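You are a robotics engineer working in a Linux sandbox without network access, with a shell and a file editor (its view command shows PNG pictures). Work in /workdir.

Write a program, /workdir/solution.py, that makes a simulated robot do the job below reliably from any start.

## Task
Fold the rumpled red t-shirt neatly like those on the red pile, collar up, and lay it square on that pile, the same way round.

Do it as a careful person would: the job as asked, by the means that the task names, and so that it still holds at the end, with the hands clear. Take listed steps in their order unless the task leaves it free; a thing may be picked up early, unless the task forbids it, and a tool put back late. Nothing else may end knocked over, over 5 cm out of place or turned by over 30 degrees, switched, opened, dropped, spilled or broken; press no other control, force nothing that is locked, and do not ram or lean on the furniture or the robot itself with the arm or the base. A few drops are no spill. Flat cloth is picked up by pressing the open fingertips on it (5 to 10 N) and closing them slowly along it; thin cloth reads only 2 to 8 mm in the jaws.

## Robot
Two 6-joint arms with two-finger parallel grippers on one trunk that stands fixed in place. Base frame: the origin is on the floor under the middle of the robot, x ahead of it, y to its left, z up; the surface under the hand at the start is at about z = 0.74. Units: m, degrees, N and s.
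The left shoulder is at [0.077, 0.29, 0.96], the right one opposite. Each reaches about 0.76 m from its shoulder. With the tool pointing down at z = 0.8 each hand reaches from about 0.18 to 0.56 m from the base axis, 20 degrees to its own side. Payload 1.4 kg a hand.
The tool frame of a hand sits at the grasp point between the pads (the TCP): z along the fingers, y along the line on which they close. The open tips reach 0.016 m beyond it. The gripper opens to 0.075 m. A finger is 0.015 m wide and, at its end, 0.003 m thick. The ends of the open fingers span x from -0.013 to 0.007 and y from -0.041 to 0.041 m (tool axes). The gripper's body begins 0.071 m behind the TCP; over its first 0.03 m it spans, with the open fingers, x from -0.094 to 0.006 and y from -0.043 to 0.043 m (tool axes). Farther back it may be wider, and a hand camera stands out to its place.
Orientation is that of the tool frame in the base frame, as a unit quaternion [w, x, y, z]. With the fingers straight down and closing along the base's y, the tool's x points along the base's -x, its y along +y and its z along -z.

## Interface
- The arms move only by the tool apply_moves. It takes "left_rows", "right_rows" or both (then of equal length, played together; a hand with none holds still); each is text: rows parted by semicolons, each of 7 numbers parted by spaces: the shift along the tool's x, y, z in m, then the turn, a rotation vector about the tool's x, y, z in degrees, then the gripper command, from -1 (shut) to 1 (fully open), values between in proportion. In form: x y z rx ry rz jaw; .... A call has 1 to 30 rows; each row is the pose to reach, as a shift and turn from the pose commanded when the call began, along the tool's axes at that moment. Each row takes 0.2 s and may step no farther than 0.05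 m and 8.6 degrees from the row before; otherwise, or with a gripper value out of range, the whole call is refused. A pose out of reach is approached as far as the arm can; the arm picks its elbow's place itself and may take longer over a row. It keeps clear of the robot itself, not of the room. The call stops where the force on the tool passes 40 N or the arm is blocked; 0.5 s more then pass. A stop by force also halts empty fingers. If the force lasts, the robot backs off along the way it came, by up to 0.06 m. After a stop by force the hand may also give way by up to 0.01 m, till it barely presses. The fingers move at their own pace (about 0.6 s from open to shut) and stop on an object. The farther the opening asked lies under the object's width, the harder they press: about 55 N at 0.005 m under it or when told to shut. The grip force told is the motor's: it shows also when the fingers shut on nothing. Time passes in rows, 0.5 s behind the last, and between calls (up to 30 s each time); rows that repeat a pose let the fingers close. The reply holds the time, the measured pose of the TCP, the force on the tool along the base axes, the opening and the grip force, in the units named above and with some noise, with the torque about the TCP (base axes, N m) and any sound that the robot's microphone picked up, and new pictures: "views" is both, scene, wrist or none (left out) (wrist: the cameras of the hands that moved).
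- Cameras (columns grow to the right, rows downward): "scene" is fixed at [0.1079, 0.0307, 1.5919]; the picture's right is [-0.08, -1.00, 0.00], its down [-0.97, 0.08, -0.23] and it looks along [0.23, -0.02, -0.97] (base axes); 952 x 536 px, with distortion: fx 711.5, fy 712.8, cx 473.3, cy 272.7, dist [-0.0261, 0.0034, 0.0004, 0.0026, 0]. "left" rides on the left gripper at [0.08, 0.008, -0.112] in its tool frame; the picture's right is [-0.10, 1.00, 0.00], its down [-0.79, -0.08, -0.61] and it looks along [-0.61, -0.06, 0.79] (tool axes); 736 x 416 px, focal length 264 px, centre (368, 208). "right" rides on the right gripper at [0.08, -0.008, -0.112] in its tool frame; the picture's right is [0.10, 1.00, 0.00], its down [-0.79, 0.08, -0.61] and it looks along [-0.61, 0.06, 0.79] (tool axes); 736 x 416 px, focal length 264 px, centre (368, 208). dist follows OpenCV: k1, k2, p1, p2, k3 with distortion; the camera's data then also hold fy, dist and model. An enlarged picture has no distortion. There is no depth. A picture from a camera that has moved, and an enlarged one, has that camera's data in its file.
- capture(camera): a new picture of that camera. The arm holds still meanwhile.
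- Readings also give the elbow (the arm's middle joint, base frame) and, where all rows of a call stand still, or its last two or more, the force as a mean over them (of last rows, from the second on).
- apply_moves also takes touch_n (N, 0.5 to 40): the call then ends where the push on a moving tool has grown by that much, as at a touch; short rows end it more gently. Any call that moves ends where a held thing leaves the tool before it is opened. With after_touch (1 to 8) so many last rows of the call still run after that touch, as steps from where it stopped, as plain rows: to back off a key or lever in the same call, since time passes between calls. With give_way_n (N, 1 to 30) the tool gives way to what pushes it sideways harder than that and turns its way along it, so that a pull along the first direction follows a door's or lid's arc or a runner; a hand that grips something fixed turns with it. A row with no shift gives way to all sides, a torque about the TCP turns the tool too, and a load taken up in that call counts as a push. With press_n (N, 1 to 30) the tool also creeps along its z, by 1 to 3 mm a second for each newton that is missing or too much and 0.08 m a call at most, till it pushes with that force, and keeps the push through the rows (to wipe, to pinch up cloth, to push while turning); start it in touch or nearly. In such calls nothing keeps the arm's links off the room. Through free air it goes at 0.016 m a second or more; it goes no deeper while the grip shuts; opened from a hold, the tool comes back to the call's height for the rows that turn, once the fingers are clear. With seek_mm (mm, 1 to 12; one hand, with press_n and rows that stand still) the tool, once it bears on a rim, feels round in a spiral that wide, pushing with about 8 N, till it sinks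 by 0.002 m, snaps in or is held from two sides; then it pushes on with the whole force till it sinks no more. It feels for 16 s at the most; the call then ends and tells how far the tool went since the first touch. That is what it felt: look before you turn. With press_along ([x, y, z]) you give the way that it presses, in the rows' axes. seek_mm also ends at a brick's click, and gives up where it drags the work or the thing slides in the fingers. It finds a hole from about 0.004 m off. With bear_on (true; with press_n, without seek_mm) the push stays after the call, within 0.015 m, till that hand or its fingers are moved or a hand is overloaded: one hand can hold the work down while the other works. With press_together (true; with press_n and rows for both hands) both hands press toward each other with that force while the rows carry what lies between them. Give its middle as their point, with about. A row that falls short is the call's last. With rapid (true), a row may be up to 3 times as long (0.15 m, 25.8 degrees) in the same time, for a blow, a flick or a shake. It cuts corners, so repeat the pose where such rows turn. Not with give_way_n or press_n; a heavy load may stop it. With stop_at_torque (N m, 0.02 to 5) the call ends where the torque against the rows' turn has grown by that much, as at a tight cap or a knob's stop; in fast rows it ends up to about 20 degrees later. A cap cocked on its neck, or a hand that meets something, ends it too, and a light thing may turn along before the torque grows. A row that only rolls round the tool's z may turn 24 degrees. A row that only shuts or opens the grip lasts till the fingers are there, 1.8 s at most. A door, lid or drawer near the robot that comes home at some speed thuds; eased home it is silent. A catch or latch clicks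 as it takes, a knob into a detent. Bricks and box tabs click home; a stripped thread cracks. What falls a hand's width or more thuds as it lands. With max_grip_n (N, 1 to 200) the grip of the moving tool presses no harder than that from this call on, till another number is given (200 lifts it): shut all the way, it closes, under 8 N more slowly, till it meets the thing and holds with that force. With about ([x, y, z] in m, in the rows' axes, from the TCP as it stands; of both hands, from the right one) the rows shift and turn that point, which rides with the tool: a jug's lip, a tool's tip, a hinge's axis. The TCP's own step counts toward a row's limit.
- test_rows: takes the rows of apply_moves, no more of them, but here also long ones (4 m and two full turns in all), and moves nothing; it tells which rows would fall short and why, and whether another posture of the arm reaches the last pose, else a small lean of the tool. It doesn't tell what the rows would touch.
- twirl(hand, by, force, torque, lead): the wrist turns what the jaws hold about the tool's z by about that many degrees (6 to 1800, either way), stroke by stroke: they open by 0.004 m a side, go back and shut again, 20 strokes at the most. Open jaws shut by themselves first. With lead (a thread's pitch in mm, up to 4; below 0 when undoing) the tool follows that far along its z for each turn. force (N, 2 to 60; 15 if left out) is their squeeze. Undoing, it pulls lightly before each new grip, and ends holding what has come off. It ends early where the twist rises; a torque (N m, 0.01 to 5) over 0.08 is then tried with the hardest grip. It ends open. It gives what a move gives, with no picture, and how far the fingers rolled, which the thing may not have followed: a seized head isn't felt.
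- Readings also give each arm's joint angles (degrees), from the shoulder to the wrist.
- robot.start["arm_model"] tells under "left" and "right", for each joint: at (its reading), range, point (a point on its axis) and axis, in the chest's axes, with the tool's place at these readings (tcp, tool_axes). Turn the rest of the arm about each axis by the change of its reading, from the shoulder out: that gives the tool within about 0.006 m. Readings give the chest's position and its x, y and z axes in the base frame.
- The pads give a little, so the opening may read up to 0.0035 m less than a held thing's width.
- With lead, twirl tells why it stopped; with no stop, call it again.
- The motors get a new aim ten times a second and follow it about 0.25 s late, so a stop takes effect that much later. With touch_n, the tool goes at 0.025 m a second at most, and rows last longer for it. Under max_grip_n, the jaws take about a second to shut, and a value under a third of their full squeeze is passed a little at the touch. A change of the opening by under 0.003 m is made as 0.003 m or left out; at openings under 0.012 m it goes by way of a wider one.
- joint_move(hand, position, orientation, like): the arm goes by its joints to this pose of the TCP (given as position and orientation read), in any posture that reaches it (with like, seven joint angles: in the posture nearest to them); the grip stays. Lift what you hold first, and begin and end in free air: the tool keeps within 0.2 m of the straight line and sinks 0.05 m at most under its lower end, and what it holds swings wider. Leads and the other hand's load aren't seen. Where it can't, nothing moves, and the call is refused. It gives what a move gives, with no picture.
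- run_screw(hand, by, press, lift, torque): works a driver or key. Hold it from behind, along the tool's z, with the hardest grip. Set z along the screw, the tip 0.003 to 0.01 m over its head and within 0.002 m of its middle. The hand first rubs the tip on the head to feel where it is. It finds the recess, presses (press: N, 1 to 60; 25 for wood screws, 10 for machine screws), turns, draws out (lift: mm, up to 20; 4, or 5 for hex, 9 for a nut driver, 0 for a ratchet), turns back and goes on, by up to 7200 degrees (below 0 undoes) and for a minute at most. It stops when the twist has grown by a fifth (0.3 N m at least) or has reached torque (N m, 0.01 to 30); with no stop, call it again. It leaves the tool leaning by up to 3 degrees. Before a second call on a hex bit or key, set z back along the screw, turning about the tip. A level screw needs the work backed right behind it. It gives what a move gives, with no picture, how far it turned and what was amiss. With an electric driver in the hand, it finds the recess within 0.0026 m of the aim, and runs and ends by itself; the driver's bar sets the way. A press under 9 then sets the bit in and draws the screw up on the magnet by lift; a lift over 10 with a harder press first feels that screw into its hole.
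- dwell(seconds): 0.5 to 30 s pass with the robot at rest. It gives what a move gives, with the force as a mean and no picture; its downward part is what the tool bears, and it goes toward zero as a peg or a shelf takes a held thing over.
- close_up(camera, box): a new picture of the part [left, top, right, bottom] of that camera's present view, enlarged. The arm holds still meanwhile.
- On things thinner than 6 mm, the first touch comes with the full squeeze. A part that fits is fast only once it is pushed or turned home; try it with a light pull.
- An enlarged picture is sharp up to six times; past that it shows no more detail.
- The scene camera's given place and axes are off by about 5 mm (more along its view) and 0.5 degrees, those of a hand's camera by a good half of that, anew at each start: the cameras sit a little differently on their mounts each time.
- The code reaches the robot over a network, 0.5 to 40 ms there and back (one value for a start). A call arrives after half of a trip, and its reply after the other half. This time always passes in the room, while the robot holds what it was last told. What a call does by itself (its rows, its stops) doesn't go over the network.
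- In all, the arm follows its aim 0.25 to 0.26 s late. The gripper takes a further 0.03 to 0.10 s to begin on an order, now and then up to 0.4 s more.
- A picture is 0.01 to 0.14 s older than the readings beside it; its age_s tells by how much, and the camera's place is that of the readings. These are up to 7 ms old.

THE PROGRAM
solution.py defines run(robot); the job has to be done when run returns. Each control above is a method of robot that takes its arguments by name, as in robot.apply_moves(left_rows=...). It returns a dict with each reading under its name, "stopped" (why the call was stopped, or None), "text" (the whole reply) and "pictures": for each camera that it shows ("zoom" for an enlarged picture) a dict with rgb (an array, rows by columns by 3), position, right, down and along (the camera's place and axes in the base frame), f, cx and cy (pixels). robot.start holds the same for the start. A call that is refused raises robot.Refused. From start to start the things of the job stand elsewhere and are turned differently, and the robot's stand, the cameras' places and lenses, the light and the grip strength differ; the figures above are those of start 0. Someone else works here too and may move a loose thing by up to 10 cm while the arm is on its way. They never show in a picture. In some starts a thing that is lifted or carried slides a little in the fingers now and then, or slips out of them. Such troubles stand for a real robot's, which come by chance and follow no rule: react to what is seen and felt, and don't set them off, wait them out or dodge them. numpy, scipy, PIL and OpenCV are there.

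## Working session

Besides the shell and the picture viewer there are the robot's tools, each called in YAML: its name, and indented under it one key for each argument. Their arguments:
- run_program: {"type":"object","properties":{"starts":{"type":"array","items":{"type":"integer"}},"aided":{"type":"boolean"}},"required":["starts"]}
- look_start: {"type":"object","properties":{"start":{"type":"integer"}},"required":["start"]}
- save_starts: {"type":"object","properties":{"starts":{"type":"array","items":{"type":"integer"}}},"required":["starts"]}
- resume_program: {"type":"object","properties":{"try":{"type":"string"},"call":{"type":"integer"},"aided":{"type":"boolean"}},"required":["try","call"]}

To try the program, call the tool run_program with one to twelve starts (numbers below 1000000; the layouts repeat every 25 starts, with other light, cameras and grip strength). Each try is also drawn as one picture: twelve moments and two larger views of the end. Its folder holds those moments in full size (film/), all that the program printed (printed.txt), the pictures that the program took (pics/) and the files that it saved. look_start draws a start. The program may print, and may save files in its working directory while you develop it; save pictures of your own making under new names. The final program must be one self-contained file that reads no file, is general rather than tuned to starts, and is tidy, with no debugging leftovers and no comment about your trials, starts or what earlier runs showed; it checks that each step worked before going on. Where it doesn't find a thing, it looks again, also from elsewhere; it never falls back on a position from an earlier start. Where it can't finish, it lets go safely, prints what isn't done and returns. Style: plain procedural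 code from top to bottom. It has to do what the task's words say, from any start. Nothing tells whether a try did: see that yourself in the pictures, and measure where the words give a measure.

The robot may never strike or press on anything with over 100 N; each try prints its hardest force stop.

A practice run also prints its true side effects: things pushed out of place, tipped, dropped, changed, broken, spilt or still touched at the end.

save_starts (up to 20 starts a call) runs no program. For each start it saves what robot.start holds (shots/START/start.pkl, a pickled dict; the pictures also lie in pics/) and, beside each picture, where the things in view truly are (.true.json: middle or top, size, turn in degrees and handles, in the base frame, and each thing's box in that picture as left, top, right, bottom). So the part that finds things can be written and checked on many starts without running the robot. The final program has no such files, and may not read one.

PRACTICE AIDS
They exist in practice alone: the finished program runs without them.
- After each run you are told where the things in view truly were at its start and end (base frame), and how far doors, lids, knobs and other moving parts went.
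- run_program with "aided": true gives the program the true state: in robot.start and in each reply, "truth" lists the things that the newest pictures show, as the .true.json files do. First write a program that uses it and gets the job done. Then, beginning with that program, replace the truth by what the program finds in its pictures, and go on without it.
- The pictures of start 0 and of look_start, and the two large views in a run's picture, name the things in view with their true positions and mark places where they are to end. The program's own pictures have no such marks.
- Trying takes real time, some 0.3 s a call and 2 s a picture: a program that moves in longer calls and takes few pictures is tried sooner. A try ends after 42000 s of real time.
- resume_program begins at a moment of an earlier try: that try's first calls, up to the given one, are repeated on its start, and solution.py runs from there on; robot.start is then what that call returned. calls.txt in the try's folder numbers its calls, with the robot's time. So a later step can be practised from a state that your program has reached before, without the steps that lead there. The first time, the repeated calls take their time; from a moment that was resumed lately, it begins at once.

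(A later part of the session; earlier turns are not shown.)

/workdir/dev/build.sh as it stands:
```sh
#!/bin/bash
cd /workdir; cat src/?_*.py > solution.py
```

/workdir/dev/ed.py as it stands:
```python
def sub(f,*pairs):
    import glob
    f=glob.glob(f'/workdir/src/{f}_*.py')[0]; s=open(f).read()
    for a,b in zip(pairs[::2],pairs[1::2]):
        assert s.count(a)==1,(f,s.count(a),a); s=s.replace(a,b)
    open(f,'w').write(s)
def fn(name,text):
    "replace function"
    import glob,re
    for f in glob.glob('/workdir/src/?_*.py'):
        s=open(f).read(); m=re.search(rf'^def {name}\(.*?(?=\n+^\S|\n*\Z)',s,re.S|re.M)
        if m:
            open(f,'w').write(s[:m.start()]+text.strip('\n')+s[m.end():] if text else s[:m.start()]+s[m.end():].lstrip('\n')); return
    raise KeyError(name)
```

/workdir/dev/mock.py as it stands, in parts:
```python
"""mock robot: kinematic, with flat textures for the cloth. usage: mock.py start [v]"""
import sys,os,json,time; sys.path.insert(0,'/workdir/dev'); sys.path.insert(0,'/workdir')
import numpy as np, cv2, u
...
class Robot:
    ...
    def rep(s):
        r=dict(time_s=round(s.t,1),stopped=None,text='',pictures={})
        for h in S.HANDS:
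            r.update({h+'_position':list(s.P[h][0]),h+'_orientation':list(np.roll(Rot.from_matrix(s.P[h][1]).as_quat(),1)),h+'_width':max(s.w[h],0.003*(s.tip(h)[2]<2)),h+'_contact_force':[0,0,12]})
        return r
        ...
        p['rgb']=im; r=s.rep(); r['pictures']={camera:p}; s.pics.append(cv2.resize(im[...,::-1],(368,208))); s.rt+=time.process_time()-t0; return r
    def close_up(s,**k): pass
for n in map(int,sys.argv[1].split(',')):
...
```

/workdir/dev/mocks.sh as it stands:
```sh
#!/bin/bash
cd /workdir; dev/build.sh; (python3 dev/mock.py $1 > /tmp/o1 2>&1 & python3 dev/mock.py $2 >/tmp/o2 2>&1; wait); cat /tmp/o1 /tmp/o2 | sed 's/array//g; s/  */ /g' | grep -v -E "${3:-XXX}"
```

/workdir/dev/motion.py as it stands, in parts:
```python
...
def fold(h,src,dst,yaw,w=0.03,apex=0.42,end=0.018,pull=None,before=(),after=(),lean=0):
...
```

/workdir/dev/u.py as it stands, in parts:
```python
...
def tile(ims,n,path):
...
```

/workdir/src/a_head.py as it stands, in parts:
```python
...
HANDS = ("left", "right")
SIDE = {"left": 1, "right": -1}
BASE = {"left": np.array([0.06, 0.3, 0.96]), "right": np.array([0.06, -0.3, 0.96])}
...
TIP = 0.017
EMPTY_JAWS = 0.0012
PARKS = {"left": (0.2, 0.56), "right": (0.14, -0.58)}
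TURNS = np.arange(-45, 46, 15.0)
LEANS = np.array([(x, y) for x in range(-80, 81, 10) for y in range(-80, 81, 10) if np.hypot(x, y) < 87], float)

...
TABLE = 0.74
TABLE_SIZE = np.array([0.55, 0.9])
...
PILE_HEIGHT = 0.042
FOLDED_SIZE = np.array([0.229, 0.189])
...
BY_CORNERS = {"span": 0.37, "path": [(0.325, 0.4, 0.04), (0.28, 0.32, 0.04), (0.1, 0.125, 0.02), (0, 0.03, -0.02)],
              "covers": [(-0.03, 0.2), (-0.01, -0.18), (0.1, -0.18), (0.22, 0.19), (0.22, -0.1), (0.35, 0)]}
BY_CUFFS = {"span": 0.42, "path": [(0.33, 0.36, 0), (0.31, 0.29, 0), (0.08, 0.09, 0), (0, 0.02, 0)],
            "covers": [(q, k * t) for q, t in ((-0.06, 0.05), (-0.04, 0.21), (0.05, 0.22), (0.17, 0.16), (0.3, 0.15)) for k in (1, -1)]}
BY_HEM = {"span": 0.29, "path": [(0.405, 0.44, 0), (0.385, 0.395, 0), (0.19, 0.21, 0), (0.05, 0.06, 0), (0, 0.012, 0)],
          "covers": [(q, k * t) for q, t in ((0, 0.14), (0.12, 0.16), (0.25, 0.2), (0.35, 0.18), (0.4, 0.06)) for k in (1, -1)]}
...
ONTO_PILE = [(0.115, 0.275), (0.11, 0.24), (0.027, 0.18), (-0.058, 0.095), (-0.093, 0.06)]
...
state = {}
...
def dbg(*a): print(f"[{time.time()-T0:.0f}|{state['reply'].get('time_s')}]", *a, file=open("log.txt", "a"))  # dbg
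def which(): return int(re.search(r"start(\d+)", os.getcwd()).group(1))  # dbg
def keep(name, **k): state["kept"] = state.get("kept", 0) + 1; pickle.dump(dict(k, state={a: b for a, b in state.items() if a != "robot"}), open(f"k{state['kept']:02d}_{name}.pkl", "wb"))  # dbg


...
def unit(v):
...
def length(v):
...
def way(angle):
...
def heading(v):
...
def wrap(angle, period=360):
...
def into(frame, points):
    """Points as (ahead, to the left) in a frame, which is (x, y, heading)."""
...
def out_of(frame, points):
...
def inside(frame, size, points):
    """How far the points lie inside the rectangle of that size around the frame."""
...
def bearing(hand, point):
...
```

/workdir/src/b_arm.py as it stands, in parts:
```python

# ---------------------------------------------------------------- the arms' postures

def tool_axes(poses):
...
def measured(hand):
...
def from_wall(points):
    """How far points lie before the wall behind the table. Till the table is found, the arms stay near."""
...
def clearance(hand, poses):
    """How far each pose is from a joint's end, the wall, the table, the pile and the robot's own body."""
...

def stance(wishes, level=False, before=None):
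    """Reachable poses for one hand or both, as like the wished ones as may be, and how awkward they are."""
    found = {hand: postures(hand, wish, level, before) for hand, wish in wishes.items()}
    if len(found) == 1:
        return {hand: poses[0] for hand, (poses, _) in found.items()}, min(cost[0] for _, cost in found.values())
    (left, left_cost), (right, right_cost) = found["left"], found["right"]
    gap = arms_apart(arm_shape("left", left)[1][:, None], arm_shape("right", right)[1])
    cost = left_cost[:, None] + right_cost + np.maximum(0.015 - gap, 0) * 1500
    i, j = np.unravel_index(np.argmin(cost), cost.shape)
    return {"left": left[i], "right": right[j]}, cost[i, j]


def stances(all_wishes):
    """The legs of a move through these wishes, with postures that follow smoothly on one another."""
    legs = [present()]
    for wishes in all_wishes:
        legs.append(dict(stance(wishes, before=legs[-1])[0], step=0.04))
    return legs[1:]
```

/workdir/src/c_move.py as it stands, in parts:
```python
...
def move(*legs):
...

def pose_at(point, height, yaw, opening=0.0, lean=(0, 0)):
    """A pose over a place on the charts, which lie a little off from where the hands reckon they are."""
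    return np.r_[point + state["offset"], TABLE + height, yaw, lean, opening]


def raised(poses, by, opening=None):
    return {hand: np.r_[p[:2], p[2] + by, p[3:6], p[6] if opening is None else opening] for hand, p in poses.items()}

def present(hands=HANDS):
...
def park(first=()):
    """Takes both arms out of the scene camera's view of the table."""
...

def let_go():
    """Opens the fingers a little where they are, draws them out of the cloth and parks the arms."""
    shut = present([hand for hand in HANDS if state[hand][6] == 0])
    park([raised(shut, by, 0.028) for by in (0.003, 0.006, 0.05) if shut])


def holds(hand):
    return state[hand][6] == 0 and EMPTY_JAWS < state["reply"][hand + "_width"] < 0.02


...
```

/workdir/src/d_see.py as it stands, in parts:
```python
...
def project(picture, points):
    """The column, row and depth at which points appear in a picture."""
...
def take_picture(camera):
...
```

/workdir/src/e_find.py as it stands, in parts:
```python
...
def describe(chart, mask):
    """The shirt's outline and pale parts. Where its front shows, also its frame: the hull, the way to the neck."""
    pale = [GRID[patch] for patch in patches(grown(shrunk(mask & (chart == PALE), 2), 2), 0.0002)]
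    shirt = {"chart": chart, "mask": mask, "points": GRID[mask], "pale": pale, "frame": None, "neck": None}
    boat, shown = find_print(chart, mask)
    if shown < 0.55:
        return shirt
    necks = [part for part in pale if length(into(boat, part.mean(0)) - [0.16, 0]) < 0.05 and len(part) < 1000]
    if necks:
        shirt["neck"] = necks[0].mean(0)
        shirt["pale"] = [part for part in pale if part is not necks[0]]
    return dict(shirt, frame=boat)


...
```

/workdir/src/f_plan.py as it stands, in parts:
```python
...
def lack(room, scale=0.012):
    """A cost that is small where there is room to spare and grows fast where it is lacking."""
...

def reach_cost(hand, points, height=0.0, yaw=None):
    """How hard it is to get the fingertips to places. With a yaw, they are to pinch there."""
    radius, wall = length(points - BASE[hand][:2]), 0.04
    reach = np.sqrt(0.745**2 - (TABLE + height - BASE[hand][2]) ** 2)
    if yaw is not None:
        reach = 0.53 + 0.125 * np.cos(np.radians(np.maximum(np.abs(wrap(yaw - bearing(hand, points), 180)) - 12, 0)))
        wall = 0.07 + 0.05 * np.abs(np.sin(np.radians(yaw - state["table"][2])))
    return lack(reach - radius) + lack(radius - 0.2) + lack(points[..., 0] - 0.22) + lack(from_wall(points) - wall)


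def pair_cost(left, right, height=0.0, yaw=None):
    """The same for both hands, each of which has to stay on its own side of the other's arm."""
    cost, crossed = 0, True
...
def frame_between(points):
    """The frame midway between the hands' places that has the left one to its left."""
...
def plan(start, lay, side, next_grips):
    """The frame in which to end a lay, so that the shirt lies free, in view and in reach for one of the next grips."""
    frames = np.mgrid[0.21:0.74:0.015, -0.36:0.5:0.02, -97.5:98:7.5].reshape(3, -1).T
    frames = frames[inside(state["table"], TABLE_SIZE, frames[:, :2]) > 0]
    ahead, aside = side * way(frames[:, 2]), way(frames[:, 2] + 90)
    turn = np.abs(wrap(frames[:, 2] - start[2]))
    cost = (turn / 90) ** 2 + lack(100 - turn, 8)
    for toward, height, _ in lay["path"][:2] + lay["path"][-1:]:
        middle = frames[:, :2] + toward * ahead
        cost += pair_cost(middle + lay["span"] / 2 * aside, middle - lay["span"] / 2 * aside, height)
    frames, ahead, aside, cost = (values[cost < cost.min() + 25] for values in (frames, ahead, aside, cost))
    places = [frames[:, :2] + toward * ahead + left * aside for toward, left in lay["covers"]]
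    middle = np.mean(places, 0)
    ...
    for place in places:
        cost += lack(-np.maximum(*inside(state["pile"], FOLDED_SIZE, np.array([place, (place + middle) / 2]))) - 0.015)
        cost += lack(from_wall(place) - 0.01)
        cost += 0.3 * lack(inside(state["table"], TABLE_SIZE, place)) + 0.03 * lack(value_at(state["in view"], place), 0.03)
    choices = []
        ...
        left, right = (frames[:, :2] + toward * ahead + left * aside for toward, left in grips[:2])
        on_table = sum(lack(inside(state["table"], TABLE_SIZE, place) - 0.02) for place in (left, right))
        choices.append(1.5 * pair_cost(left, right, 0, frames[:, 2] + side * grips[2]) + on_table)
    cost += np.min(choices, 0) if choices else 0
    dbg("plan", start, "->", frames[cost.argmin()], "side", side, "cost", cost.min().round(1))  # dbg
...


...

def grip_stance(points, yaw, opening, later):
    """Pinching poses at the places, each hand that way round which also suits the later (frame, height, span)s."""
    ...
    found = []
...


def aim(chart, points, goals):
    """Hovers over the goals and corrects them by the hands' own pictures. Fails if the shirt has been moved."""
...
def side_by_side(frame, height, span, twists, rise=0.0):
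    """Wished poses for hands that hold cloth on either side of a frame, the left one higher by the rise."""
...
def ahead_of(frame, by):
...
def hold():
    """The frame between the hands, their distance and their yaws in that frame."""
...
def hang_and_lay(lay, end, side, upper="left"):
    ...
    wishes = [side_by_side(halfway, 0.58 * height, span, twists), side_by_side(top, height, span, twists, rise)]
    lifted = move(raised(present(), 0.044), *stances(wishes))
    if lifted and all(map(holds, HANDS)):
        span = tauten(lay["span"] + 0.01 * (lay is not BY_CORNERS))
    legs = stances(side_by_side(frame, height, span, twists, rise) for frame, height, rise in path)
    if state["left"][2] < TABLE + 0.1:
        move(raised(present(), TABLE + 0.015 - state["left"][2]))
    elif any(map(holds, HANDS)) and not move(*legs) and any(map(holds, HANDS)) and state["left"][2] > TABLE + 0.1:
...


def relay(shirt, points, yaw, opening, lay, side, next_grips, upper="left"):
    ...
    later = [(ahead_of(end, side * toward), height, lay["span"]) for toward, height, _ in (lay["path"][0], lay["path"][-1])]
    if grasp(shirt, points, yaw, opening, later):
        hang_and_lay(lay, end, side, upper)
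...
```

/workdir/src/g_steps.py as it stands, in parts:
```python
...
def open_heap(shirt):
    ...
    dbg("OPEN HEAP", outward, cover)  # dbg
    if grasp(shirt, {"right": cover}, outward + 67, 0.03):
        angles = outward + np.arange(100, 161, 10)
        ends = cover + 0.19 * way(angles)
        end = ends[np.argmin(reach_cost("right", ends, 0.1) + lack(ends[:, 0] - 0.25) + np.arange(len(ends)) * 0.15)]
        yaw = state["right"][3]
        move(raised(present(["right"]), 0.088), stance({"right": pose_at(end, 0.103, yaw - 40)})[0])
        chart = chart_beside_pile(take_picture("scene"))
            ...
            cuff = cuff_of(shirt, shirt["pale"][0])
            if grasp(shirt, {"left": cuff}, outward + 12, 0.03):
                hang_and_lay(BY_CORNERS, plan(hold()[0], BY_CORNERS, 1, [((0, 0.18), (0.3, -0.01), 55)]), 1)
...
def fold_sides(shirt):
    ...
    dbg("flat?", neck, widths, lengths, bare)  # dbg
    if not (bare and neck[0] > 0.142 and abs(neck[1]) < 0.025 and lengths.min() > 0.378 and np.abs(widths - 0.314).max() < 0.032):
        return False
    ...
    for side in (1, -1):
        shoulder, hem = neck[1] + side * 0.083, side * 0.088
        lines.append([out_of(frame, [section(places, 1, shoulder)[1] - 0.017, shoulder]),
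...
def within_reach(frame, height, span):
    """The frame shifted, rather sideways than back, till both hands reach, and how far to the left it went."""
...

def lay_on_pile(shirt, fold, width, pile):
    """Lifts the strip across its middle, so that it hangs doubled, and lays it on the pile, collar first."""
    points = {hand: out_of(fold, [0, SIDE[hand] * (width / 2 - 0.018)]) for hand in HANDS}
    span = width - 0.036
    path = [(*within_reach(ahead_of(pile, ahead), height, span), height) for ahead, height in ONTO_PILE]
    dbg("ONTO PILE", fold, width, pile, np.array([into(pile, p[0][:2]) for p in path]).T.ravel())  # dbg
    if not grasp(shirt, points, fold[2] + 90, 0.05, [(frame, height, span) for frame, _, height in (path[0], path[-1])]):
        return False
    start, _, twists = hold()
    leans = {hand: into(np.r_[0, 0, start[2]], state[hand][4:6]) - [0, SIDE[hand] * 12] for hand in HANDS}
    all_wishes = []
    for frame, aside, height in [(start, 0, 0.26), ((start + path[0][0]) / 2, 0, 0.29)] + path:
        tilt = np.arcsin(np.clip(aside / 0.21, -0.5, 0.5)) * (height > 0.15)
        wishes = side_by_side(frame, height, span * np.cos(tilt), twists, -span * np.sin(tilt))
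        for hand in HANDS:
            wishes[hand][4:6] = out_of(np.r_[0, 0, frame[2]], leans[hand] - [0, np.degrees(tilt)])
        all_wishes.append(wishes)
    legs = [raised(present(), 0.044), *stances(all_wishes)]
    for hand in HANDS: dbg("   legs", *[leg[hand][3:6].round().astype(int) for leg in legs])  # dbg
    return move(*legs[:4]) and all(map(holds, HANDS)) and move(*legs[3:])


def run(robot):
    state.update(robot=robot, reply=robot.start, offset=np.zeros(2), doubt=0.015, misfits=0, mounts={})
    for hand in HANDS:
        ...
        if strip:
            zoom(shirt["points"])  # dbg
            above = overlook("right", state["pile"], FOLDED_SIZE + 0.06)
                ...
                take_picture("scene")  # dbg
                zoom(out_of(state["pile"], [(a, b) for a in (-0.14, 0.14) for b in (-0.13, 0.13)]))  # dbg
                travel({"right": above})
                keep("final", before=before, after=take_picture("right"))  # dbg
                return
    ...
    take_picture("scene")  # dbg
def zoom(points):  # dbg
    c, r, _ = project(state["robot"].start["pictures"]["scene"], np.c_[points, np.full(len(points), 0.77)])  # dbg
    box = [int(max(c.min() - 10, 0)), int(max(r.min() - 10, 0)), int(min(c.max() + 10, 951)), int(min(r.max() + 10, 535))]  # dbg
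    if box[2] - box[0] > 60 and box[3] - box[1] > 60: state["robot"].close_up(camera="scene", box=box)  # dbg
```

View /workdir/pics/a.png

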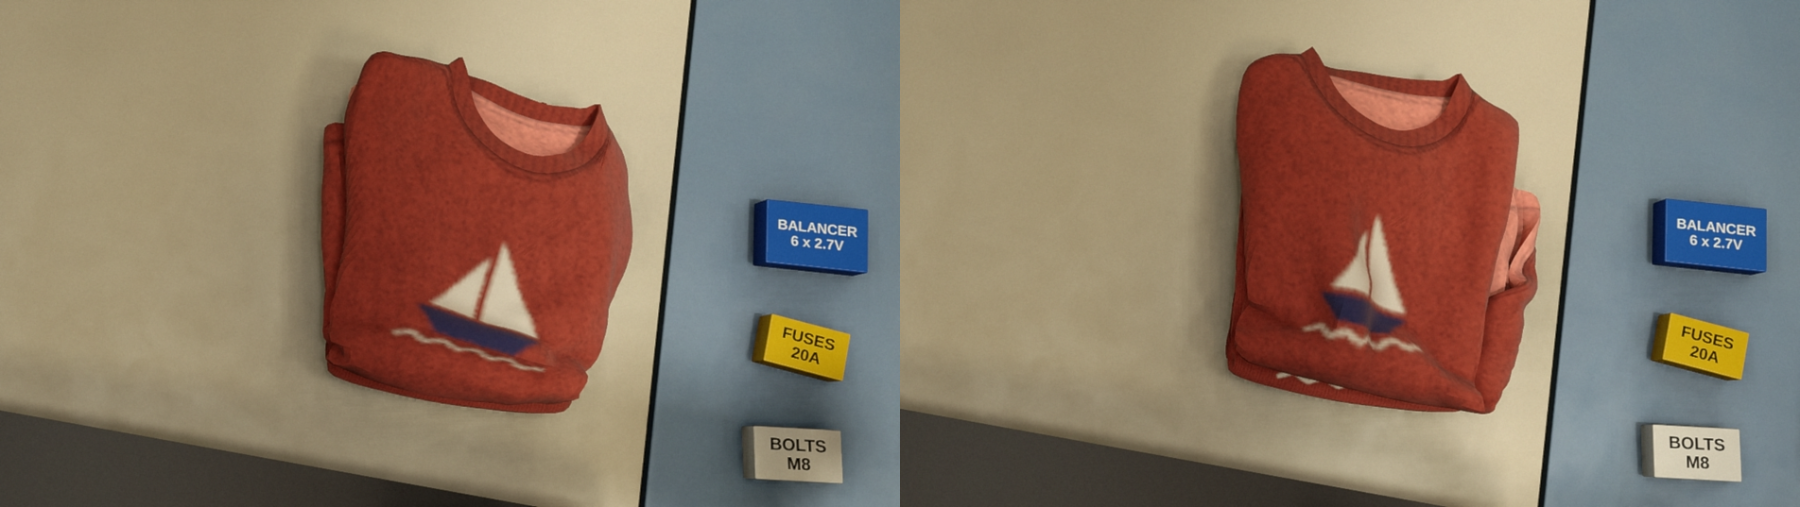

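```bash
cd /workdir; cat > /tmp/e.py <<'EOF'
import sys; sys.path.insert(0,'/workdir/dev')
from ed import *
sub('a','TURNS = np.arange(-45, 46, 15.0)','TURNS = np.arange(-3, 4) * 0.75',
'EMPTY_JAWS = 0.0012\n','EMPTY_JAWS = 0.0012\nTWO_LAYERS = 0.0028\nFOUR_LAYERS = 0.0057\n',
'''[(0.405, 0.44, 0), (0.385, 0.395, 0), (0.19, 0.21, 0), (0.05, 0.06, 0), (0, 0.012, 0)]''','''[(0.435, 0.44, 0), (0.415, 0.395, 0), (0.21, 0.21, 0), (0.06, 0.06, 0), (0, 0.014, 0)]''',
'def keep(','''def V(name): return {**dict(inset=0.028, openings=[0.06, 0.06], more=0), **VARIANTS.get(which() // 100, {})}[name]  # dbg
VARIANTS = {4: dict(inset=0.02), 5: dict(openings=[0.075]), 6: dict(inset=0.038)}  # dbg
def keep(''')
fn('postures','''
def postures(hand, wish, level, before, give):
    """Poses at the wished fingertip place, with their costs. Level ones set both fingertips down at once.

    However a hand leans, its jaws are to close across the wished yaw, give or take so many degrees.
    """
    usual = bearing(hand, wish) if before is None else before[hand][3]
    wish = np.r_[wish[:3], usual + wrap(wish[3] - usual), wish[4:]]
    yaws = wish[3] + give * TURNS
    leans = np.arange(-35, 41, 5.0)[:, None] * way(yaws)[:, None] if level else np.tile(LEANS, (len(yaws), 1, 1))
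    poses = np.tile(wish, (*leans.shape[:2], 1))
    poses[..., 3], poses[..., 4:6] = yaws[:, None], leans
    poses = poses.reshape(-1, 7)
    cost = length((poses - wish)[:, 3:6] / [give, 35, 35]) ** 2
    askew = poses[:, 3] - heading(poses[:, 4:6])
    roll = wrap(heading(way(askew) * np.c_[np.cos(np.radians(length(poses[:, 4:6]))), np.ones(len(poses))]) - askew)
    poses[:, 3] += roll
    cost += (roll / 40) ** 2 + np.maximum(0.015 - clearance(hand, poses), 0) * 1500
    cost += np.maximum(np.abs(poses[:, 3] - bearing(hand, wish)) - 120, 0)
    if before is not None:
        cost += length((poses - before[hand])[:, 4:6] / 70) ** 2
    best = np.argsort(cost)[:70]
    return poses[best], cost[best]
''')
sub('b','def stance(wishes, level=False, before=None):','def stance(wishes, level=False, before=None, give=20):',
'postures(hand, wish, level, before) for','postures(hand, wish, level, before, give) for',
'def stances(all_wishes):','def stances(all_wishes, give=20):','before=legs[-1])[0]','before=legs[-1], give=give)[0]')
fn('pose_at','''
def pose_at(point, height, yaw, opening=0.0, lean=(0, 0)):
    """A pose over a place on the charts, which lie a little off from where the hands reckon they are."""
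    if inside(state["pile"], FOLDED_SIZE, point) > -0.03 and height > 0:
        height = max(height, PILE_HEIGHT + 0.018)
    return np.r_[point + state["offset"], TABLE + height, yaw, lean, opening]
''')
fn('let_go','''
def let_go():
    """Opens the fingers a little where they are, draws them out of the cloth and parks the arms."""
    shut = present([hand for hand in HANDS if state[hand][6] == 0])
    legs = [raised(shut, by, 0.028) for by in (0.003, 0.006, 0.055) if shut]
    for hand in shut:
        legs[-1][hand][:2] -= 0.04 * tool_axes(shut[hand])[0, :2, 2]
    park(legs)
''')
fn('pinch','''
def pinch(goals, force):
    """Presses the open fingertips on the cloth at the goals and shuts them along it."""
    if not move(raised(goals, 0.024), dict(raised(goals, 0.002), step=0.0075)):
        return
    for _ in range(5):
        pushes = {h: state["reply"][h + "_contact_force"][2] + 1500 * (measured(h) - state[h])[2] for h in goals}
        deeper = {h: state[h] - np.eye(7)[2] * np.clip((force - pushes[h]) / 2500, 0.002, 0.005) for h in goals if pushes[h] < force}
        if not deeper or not move(deeper):
            break
    shut = raised(present(goals), -0.001, 0)
    for pose in shut.values():
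        pose[:2] -= 0.002 * way(pose[3])
    move(shut, shut, raised(shut, 0.002))
    if any(state["reply"][hand + "_width"] > 0.009 for hand in goals):
        move(present(goals))
''')
fn('reach_cost','''
def reach_cost(hand, points, height=0.0, yaw=None):
    """How hard it is to get the fingertips to places. With a yaw, they are to pinch there."""
    radius = length(points - BASE[hand][:2])
    cost = lack(radius - 0.14 - 0.15 * height) + lack(points[..., 0] - 0.205)
    if yaw is None:
        return cost + lack(0.755 - np.hypot(radius, TABLE + height - BASE[hand][2])) + lack(from_wall(points) - 0.03)
    askew = np.abs(wrap(yaw - bearing(hand, points), 180))
    cost += np.min([(turn / 25) ** 2 + lack(0.535 + 0.125 * np.cos(np.radians(askew - turn)) - radius) for turn in (0, 15, 30, 45)], 0)
    cost += lack(-inside(state["pile"], FOLDED_SIZE, points) - 0.035) + lack(inside(state["table"], TABLE_SIZE, points) - 0.015)
    return cost + lack(from_wall(points) - 0.07 - 0.05 * np.abs(np.sin(np.radians(yaw - state["table"][2]))))
''')
sub('f','''        cost += lack(-np.maximum(*inside(state["pile"], FOLDED_SIZE, np.array([place, (place + middle) / 2]))) - 0.015)
''','''        on_pile = np.maximum(*inside(state["pile"], FOLDED_SIZE, np.array([place, (place + middle) / 2])))
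        cost += np.minimum(lack(-on_pile - 0.015), 5 if lay in (BY_CORNERS, BY_CUFFS) else 60)
''',
'''        on_table = sum(lack(inside(state["table"], TABLE_SIZE, place) - 0.02) for place in (left, right))
        choices.append(1.5 * pair_cost(left, right, 0, frames[:, 2] + side * grips[2]) + on_table)
''','''        choices.append(1.5 * pair_cost(left, right, 0, frames[:, 2] + side * grips[2]))
''')
fn('grip_stance','''
def grip_stance(points, yaw, opening, later, give=20, inward=(0, 0)):
    """Pinching poses at the places, each hand that way round which also suits the later (frame, height, span)s."""
    middle = np.mean(list(points.values()), 0)
    leans = {hand: lean * unit(middle - points[hand]) for hand, lean in zip(points, inward)}
    found = []
    for flips in np.ndindex(*[2] * len(points)):
        yaws = {hand: yaw + 180 * flip for hand, flip in zip(points, flips)}
        goals, strain = stance({h: pose_at(points[h], 0, yaws[h], opening, leans[h]) for h in points}, level=True, give=give)
        cost = strain
        for frame, height, span in later if strain < 80 else ():
            twists = {hand: yaws[hand] - frame_between(points)[2] for hand in HANDS}
            cost += 0.5 * min(stance(side_by_side(frame, height, span, twists), give=give)[1], 60)
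        found.append((cost + 100 * (strain >= 80), strain, goals))
    _, strain, goals = min(found, key=lambda f: f[0])
    dbg("stance", {h: g[3:6].round() for h, g in goals.items()}, [(round(float(f[0])), round(float(f[1]))) for f in found])  # dbg
    return goals if strain < 50 else None
''')
fn('grasp','''
def grasp(shirt, points, goals, thickness=EMPTY_JAWS, gathers=1):
    """Pinches the shirt at the places, and gathers it anew till the jaws hold that thickness of cloth."""
    if goals is None or not (aim(shirt["chart"], points, goals) or any(map(holds, HANDS))):
        return False
    move(raised(goals, 0.05))
    for count in range(1, 4):
        pinch(goals, 16 if thickness > TWO_LAYERS else 10)
        move(raised(goals, 0.03 if count >= gathers else 0.012, 0))
        goals = {h: goals[h] for h in goals if count < gathers or not holds(h) or state["reply"][h + "_width"] < thickness}
        if not goals or count == 3:
            break
        for hand, goal in goals.items():
            goal[:2] += 0.007 * (not holds(hand)) * unit(shirt["points"].mean(0) - points[hand])
        move(raised(goals, 0.012, 0), raised(goals, 0.018, 0.03), raised(goals, 0.026))
    return all(map(holds, points))
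''')
sub('f','''    lifted = move(raised(present(), 0.044), *stances(wishes))''','''    lifted = move(*stances(wishes))''',
'''    legs = stances(side_by_side(frame, height, span, twists, rise) for frame, height, rise in path)
''','''    legs = stances(side_by_side(frame, height, span, twists, rise) for frame, height, rise in path)
    legs[:0] = legs[:1] * 3
''',
'''    if grasp(shirt, points, yaw, opening, later):''','''    if grasp(shirt, points, grip_stance(points, yaw, opening, later), EMPTY_JAWS if lay is BY_CUFFS else TWO_LAYERS):''')
sub('g','''grasp(shirt, {"right": cover}, outward + 67, 0.03):''','''grasp(shirt, {"right": cover}, grip_stance({"right": cover}, outward + 67, 0.03, ())):''',
'''grasp(shirt, {"left": cuff}, outward + 12, 0.03):''','''grasp(shirt, {"left": cuff}, grip_stance({"left": cuff}, outward + 12, 0.03, ())):''',
'raised(present(["right"]), 0.088)','raised(present(["right"]), 0.058)',
'abs(neck[1]) < 0.025 and lengths.min() > 0.378','abs(neck[1]) < 0.032 and lengths.min() > 0.37',
'neck[1] + side * 0.083, side * 0.088','neck[1] + side * 0.078, side * 0.081')
fn('lay_on_pile','''
def lay_on_pile(shirt, fold, width, pile):
    """Lifts the strip across its middle, so that it hangs doubled, and lays it on the pile, collar first."""
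    span = width - 2 * V("inset")
    points = {hand: out_of(fold, [0, SIDE[hand] * span / 2]) for hand in HANDS}
    path = [(*within_reach(ahead_of(pile, ahead), height, span), height) for ahead, height in ONTO_PILE]
    dbg("ONTO PILE", fold, width, pile, np.array([into(pile, p[0][:2]) for p in path]).T.ravel())  # dbg
    later = [(frame, height, span) for frame, _, height in (path[0], path[-1])]
    if not grasp(shirt, points, grip_stance(points, fold[2] + 90, V("openings")[0], later, 6, (30, 10)), FOUR_LAYERS, len(V("openings"))):
        return False
    start, _, twists = hold()
    span = length((measured("left") - measured("right"))[:2]) + 0.004
    leans = {hand: into(np.r_[0, 0, start[2]], state[hand][4:6]) + [20, -SIDE[hand] * V("more")] for hand in HANDS}
    all_wishes = []
    for frame, aside, height in [(start, 0, 0.25), ((start + path[0][0]) / 2, 0, 0.28)] + path:
        tilt = np.arcsin(np.clip(aside / 0.21, -0.5, 0.5)) * (height > 0.15)
        wishes = side_by_side(frame, height, span * np.cos(tilt), twists, -span * np.sin(tilt))
        for hand in HANDS:
            wishes[hand][4:6] = out_of(np.r_[0, 0, frame[2]], leans[hand] - [0, np.degrees(tilt)])
        all_wishes.append(wishes)
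    legs = stances(all_wishes, 6)
    for hand in HANDS: dbg("   legs", *[leg[hand][3:6].round().astype(int) for leg in legs])  # dbg
    return move(*legs[:3]) and all(map(holds, HANDS)) and take_picture("scene") and move(*legs[2:])
''')
s=open('/workdir/src/g_steps.py').read()
s=s[:s.index('def zoom(')]+'''def zoom(points):  # dbg
    c, r, _ = project(state["scene"], np.c_[points, np.full(len(points), 0.77)])  # dbg
    box = [int(max(c.min() - 10, 0)), int(max(r.min() - 10, 0)), int(min(c.max() + 10, 951)), int(min(r.max() + 10, 535))]  # dbg
    if box[2] - box[0] > 60 and box[3] - box[1] > 60: return dict(state["robot"].close_up(camera="scene", box=box)["pictures"]["zoom"])  # dbg
'''
open('/workdir/src/g_steps.py','w').write(s)
sub('g','            zoom(shirt["points"])  # dbg','            extra = {"strip zoom": zoom(shirt["points"]), "fold": strip[0]}  # dbg',
'                zoom(out_of(','                extra["zoom"] = zoom(out_of(','after=take_picture("right"))','after=take_picture("right"), **extra)','4200','6000')
sub('e','if shown < 0.55:','if shown < 0.45:')
EOF
python3 /tmp/e.py; sed -i 's/max(s.w\[h\],0.003\*(s.tip(h)\[2\]<2))/max(s.w[h],0.006)/; s/\[0,0,12\]/[0,0,17]/; s/def close_up(s,\*\*k): pass/def close_up(s,**k): return dict(pictures=dict(zoom={}))/' dev/mock.py; dev/mocks.sh 0,13,1,8 9,22,14,4
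```

```text
== start 0 pile [ 0.333 -0.297 1. ] heap [0.372 0.009 0. ] off [0.01 0.008 0. ]
 sim 79.3 calls 39 cpu 2.9
[1|2.7] stance {'right': ([56., 0., 0.])} [(12, 12), (0, 0)]
[1|11.5] stance {'left': ([ 1., -15., -0.])} [(3, 3), (0, 0)]
[1|18.2] plan [ 0.247 -0.111 13.597] -> [0.225 0.02 0. ] side 1 cost 0.4
[2|31.7] plan [ 0.376 0.096 60.809] -> [0.57 0.2 0. ] side -1 cost 1.9
[2|31.7] stance {'left': ([ 37., -12., -9.]), 'right': ([37., 20., 15.])} [(2, 1), (53, 52), (20, 18), (71, 69)]
[2|52.8] plan [ 0.281 0.191 -0.468] -> [ 0.33 -0.2 67.5 ] side 1 cost 12.7
[3|52.8] stance {'left': ([-0., 0., -0.]), 'right': ([165., -0., 0.])} [(26, 0), (19, 1), (36, 10), (29, 11)]
[3|64.4] !! tight right [ 0.644 0.152 1.18 142.403 73.919 53.105 0. ] -0.009
[3|65.1] !! tight right [ 0.653 0.148 1.18 142.403 73.919 53.105 0. ] -0.018
[3|65.8] !! tight right [ 0.49 -0.247 0.76 149.269 51.321 48.974 0. ] -0.059
[3|71.9] !! tight right [ 0.487 -0.254 0.758 147.963 53.924 49.347 0.028] -0.056
[3|79.3] plan [ 0.349 -0.182 -102.97 ] -> [ 0.525 -0.14 -60. ] side -1 cost 48.3
[3|79.3] stance {'left': ([-68., 15., -37.]), 'right': ([-68., 0., -0.])} [(183, 83), (200, 100), (105, 73), (101, 68)]
[4|79.3] plan [ 0.349 -0.182 -102.97 ] -> [ 0.525 -0.14 -60. ] side -1 cost 48.3
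[4|79.3] stance {'left': ([-68., 15., -37.]), 'right': ([-68., 0., -0.])} [(183, 83), (200, 100), (105, 73), (101, 68)]
[4|79.3] plan [ 0.349 -0.182 -102.97 ] -> [ 0.525 -0.14 -60. ] side -1 cost 48.3
[4|79.3] stance {'left': ([-68., 15., -37.]), 'right': ([-68., 0., -0.])} [(183, 83), (200, 100), (105, 73), (101, 68)]
[4|79.3] plan [ 0.349 -0.182 -102.97 ] -> [ 0.525 -0.14 -60. ] side -1 cost 48.3
[5|79.3] stance {'left': ([-68., 15., -37.]), 'right': ([-68., 0., -0.])} [(183, 83), (200, 100), (105, 73), (101, 68)]
== start 13 pile [ 0.333 -0.197 1. ] heap [ 0.331 0.148 -19.977] off [0.015 0. 0. ]
 landed [0.134 0.195] -45.9
 landed [0.002 0.003] 1.6
 sim 127.0 calls 62 cpu 3.0
[5|2.9] stance {'right': ([ 6., -15., -2.])} [(9, 9), (2, 2)]
[5|12.7] stance {'left': ([-19., -19., 6.])} [(78, 78), (0, 0)]
[6|19.2] plan [ 0.239 0.082 22.092] -> [0.225 0.14 0. ] side 1 cost 0.7
[6|31.7] plan [ 0.368 0.212 61.078] -> [0.555 0.24 0. ] side -1 cost 1.2
[6|31.7] stance {'left': ([ 37., -16., -12.]), 'right': ([37., 32., 24.])} [(3, 2), (65, 63), (57, 55), (216, 116)]
[7|53.8] plan [ 0.265 0.227 -0.428] -> [0.21 0.1 0. ] side 1 cost 30.8
[7|53.8] stance {'left': ([-0., 0., -0.]), 'right': ([-0., 0., -0.])} [(30, 0), (32, 1), (38, 5), (40, 6)]
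[7|61.1] !! tight left [ 0.657 0.236 1.18 -4.345 84.915 -1.596 0. ] -0.023
[7|61.1] !! tight right [ 0.657 -0.04 1.18 -19.029 83.755 15.984 0. ] -0.023
[7|65.6] !! tight left [ 0.657 0.246 1.18 -4.345 84.915 -1.596 0. ] -0.023
[7|65.6] !! tight right [ 0.657 -0.05 1.18 -19.029 83.755 15.984 0. ] -0.023
[7|66.3] !! tight left [ 0.657 0.256 1.18 -4.345 84.915 -1.596 0. ] -0.023
[7|66.3] !! tight right [ 0.657 -0.06 1.18 -19.029 83.755 15.984 0. ] -0.023
[7|67.0] !! tight left [ 0.657 0.256 1.18 -4.345 84.93 -1.431 0. ] -0.023
[7|67.0] !! tight right [ 0.657 -0.06 1.18 -15.523 82.503 10.656 0. ] -0.023
[8|77.0] plan [ 0.391 0.01 90.411] -> [ 0.345 0.02 37.5 ] side 1 cost 1.2
[8|77.0] stance {'left': ([ -1., -15., 0.]), 'right': ([14., 39., 10.])} [(3, 2), (54, 54), (10, 5), (76, 70)]
[9|102.1] ONTO PILE [ 0.387 0.069 -46.246] 0.18027178085038936 [ 0.323 -0.191 2.551] [ 0.115 0.11 0.027 -0.058 -0.093 -0. 0. 0. -0. -0. ]
[9|102.1] stance {'left': ([-132., -13., -15.]), 'right': ([39., 27., 22.])} [(27, 0), (292, 192), (3, 2), (292, 192)]
== start 1 pile [ 0.383 -0.247 1. ] heap [ 0.349 0.043 -29.59 ] off [-0.004 0.005 0. ]
 landed [0.141 0.305] 18.7
 landed [0.002 0.007] 1.2
 sim 121.8 calls 62 cpu 3.2
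[10|2.7] stance {'right': ([27., -4., -2.])} [(5, 5), (0, 0)]
[10|11.9] stance {'left': ([-28., -13., 7.])} [(40, 40), (0, 0)]
[10|18.6] plan [ 0.262 -0.013 10.634] -> [0.255 0.08 0. ] side 1 cost 0.1
[11|31.3] plan [ 0.408 0.155 61.07 ] -> [0.615 0.06 0. ] side -1 cost 0.6
[11|31.3] stance {'left': ([37., -8., -6.]), 'right': ([37., 32., 24.])} [(2, 1), (71, 68), (13, 8), (81, 75)]
[11|52.2] plan [ 0.329 0.052 -0.394] -> [0.225 0.1 0. ] side 1 cost 0.4
[12|52.2] stance {'left': ([0., 0., 0.]), 'right': ([0., 0., 0.])} [(5, 0), (8, 2), (14, 5), (17, 7)]
[12|73.2] plan [ 0.411 0.012 -89.614] -> [ 0.465 -0.04 -75. ] side -1 cost 0.1
[13|73.2] stance {'left': ([-16., 29., -8.]), 'right': ([ -1., -15., 0.])} [(4, 1), (9, 4), (27, 23), (53, 47)]
[13|96.5] ONTO PILE [ 0.434 0.021 19.652] 0.18039282488307706 [ 0.387 -0.246 2.172] [ 0.115 0.11 0.027 -0.058 -0.093 0. -0. -0. -0. 0. ]
[14|96.5] stance {'left': ([-70., 13., -38.]), 'right': ([-70., -3., 9.])} [(30, 19), (30, 19), (2, 0), (2, 0)]
== start 8 pile [ 0.433 -0.497 1. ] heap [ 0.408 -0.215 -34.133] off [-0.008 0.007 0. ]
 landed [0.088 0.447] 38.0
 landed [-0.006 0.04 ] 1.4
 sim 122.1 calls 61 cpu 3.2
[15|3.1] stance {'right': ([22., 0., 0.])} [(15, 15), (0, 0)]
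[15|11.3] stance {'left': ([-33., 0., -0.])} [(5, 5), (0, 0)]
[15|18.8] plan [ 0.285 -0.265 -6.481] -> [ 0.33 -0.16 -7.5 ] side 1 cost 0.0
[16|31.9] plan [ 0.486 -0.1 53.869] -> [ 0.615 -0.14 15. ] side -1 cost 0.3
[16|31.9] stance {'left': ([32., 0., 0.]), 'right': ([32., 25., 16.])} [(2, 1), (44, 35), (5, 1), (46, 35)]
[17|52.2] plan [ 0.337 -0.222 14.814] -> [ 0.27 -0.08 7.5 ] side 1 cost 0.6
[17|52.2] stance {'left': ([15., 0., 0.]), 'right': ([15., 0., 0.])} [(6, 0), (14, 5), (6, 0), (15, 5)]
[17|72.7] plan [ 0.445 0.017 -83.121] -> [ 0.42 -0.06 -45. ] side 1 cost 0.4
[18|72.7] stance {'left': ([ 6., 40., 5.]), 'right': ([ 6., -10., -1.])} [(2, 1), (10, 4), (55, 54), (76, 70)]
[18|95.0] ONTO PILE [ 0.452 -0.117 40.362] 0.17968441743005104 [ 0.438 -0.503 2.458] [ 0.103 0.102 0.023 -0.062 -0.093 0.12 0.116 0.068 0.04 0.036]
[19|95.0] stance {'left': ([-50., 19., -23.]), 'right': ([-50., -10., 11.])} [(299, 199), (298, 198), (9, 1), (6, 0)]
== start 9 pile [ 0.658 0.026 46. ] heap [ 0.493 0.259 14.491] off [0.003 0.002 0. ]
 landed [0.001 0.262] -92.9
 landed [ 0.001 -0.002] 1.3
 sim 132.9 calls 61 cpu 2.8
[1|3.3] stance {'right': ([71., 12., 33.])} [(50, 50), (1, 1)]
[1|13.5] stance {'left': ([16., 0., 0.])} [(4, 4), (0, 0)]
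[1|19.4] plan [ 0.407 0.115 29.672] -> [ 0.315 0.34 -37.5 ] side 1 cost 6.4
[2|33.7] plan [ 0.479 0.311 23.919] -> [0.54 0.32 0. ] side -1 cost 2.3
[2|33.7] stance {'left': ([14., 0., 0.]), 'right': ([44., 29., 28.])} [(31, 29), (188, 88), (37, 35), (193, 93)]
[2|54.9] plan [ 0.254 0.313 -0.015] -> [ 0.255 0.34 -22.5 ] side 1 cost 13.7
[2|54.9] stance {'left': ([-0., 0., -0.]), 'right': ([-30., -4., 3.])} [(8, 2), (8, 2), (10, 5), (10, 5)]
[3|79.5] plan [ 0.391 0.189 67.77 ] -> [ 0.36 0.22 37.5 ] side 1 cost 12.7
[3|79.5] stance {'left': ([-23., -14., 6.]), 'right': ([22., 37., 15.])} [(33, 32), (64, 62), (78, 77), (208, 108)]
[4|106.4] ONTO PILE [ 0.404 0.274 -47.873] 0.1806757588656973 [ 0.656 0.022 47.353] [ 0.095 0.09 0.027 -0.058 -0.093 0.088 0.064 0. -0. 0. ]
[4|106.4] stance {'left': ([ 42., -15., -13.]), 'right': ([42., 26., 23.])} [(13, 1), (233, 133), (66, 61), (277, 177)]
== start 22 pile [ 0.587 0.026 46. ] heap [ 0.375 0.265 21.552] off [0.008 0.01 0. ]
 sim 32.9 calls 17 cpu 2.0
[5|3.1] stance {'right': ([78., 3., 15.])} [(5, 5), (0, 0)]
[6|12.9] stance {'left': ([ 23., -14., -6.])} [(16, 16), (0, 0)]
[6|19.0] plan [ 0.304 0.105 36.532] -> [ 0.24 0.26 -15. ] side 1 cost 10.5
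[6|32.9] plan [ 0.401 0.307 47.33 ] -> [0.57 0.22 0. ] side -1 cost 11.1
[6|32.9] stance {'left': ([28., 0., 0.]), 'right': ([43., 29., 27.])} [(69, 66), (208, 108), (194, 94), (236, 136)]
[6|32.9] plan [ 0.401 0.307 47.33 ] -> [0.57 0.22 0. ] side -1 cost 11.1
[7|32.9] stance {'left': ([28., 0., 0.]), 'right': ([43., 29., 27.])} [(69, 66), (208, 108), (194, 94), (236, 136)]
[7|32.9] plan [ 0.401 0.307 47.33 ] -> [0.57 0.22 0. ] side -1 cost 11.1
[7|32.9] stance {'left': ([28., 0., 0.]), 'right': ([43., 29., 27.])} [(69, 66), (208, 108), (194, 94), (236, 136)]
[7|32.9] plan [ 0.401 0.307 47.33 ] -> [0.57 0.22 0. ] side -1 cost 11.1
[7|32.9] stance {'left': ([28., 0., 0.]), 'right': ([43., 29., 27.])} [(69, 66), (208, 108), (194, 94), (236, 136)]
[7|32.9] plan [ 0.401 0.307 47.33 ] -> [0.57 0.22 0. ] side -1 cost 11.1
[8|32.9] stance {'left': ([28., 0., 0.]), 'right': ([43., 29., 27.])} [(69, 66), (208, 108), (194, 94), (236, 136)]
[8|32.9] plan [ 0.401 0.307 47.33 ] -> [0.57 0.22 0. ] side -1 cost 11.1
[8|32.9] stance {'left': ([28., 0., 0.]), 'right': ([43., 29., 27.])} [(69, 66), (208, 108), (194, 94), (236, 136)]
== start 14 pile [ 0.658 0.026 46. ] heap [ 0.464 0.276 15.045] off [0. 0.004 0. ]
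 landed [-0.004 0.268] -95.3
 landed [0.001 0.01 ] 1.5
 sim 133.6 calls 62 cpu 3.1
[8|3.1] stance {'right': ([71., 11., 33.])} [(47, 47), (1, 1)]
[9|13.3] stance {'left': ([16., 0., 0.])} [(5, 5), (0, 0)]
[9|19.2] plan [ 0.383 0.135 30.922] -> [ 0.315 0.32 -37.5 ] side 1 cost 5.5
[9|34.5] plan [ 0.474 0.289 22.764] -> [0.54 0.32 0. ] side -1 cost 2.0
[10|34.5] stance {'left': ([14., 0., 0.]), 'right': ([29., 35., 19.])} [(4, 2), (68, 66), (12, 9), (76, 73)]
[10|56.4] plan [ 0.252 0.313 -0.827] -> [ 0.255 0.34 -22.5 ] side 1 cost 12.7
[10|56.4] stance {'left': ([-0., 0., -0.]), 'right': ([-30., -4., 3.])} [(8, 2), (9, 3), (10, 5), (11, 5)]
[11|80.4] plan [ 0.389 0.191 67.844] -> [ 0.36 0.22 37.5 ] side 1 cost 11.8
[11|80.4] stance {'left': ([-24., -14., 6.]), 'right': ([21., 37., 15.])} [(32, 31), (65, 64), (184, 84), (217, 117)]
[12|106.9] ONTO PILE [ 0.403 0.275 -47.83 ] 0.18053216408066294 [ 0.652 0.028 47.466] [ 0.095 0.094 0.027 -0.058 -0.093 0.08 0.068 -0. 0. 0. ]
[12|106.9] stance {'left': ([ 42., -19., -17.]), 'right': ([42., 26., 23.])} [(13, 1), (230, 130), (69, 64), (277, 177)]
== start 4 pile [ 0.433 -0.447 1. ] heap [ 0.395 -0.185 -13.991] off [-0.005 0.001 0. ]
 landed [0.106 0.414] 32.0
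 landed [-0.004 -0.001] 0.9
 sim 121.5 calls 61 cpu 3.3
[13|2.7] stance {'right': ([42., 0., 0.])} [(5, 5), (0, 0)]
[13|10.9] stance {'left': ([ 2., -10., -0.])} [(3, 3), (1, 1)]
[14|18.4] plan [ 0.277 -0.271 6.484] -> [ 0.315 -0.12 0. ] side 1 cost 0.0
[14|31.7] plan [ 0.465 -0.044 61.335] -> [ 0.615 -0.08 15. ] side -1 cost 0.4
[14|31.7] stance {'left': ([37., 0., 0.]), 'right': ([37., 24., 18.])} [(2, 1), (51, 43), (6, 1), (54, 43)]
[15|52.0] plan [ 0.337 -0.164 14.526] -> [ 0.27 -0.08 7.5 ] side 1 cost 0.4
[15|52.0] stance {'left': ([15., 0., 0.]), 'right': ([15., 0., 0.])} [(6, 0), (30, 20), (6, 0), (30, 20)]
[16|72.5] plan [ 0.445 0.015 -83.108] -> [ 0.435 -0.02 -52.5 ] side 1 cost 0.2
[16|72.5] stance {'left': ([ 7., 40., 5.]), 'right': ([ 7., -10., -1.])} [(3, 1), (19, 4), (69, 68), (84, 69)]
[17|95.2] ONTO PILE [ 0.461 -0.083 32.912] 0.18058193040721962 [ 0.436 -0.448 1.967] [ 0.115 0.106 0.027 -0.058 -0.093 0.084 0.076 0.028 0. -0. ]
[17|95.2] stance {'left': ([-57., 16., -25.]), 'right': ([-57., -8., 13.])} [(245, 145), (245, 145), (8, 0), (6, 0)]
```

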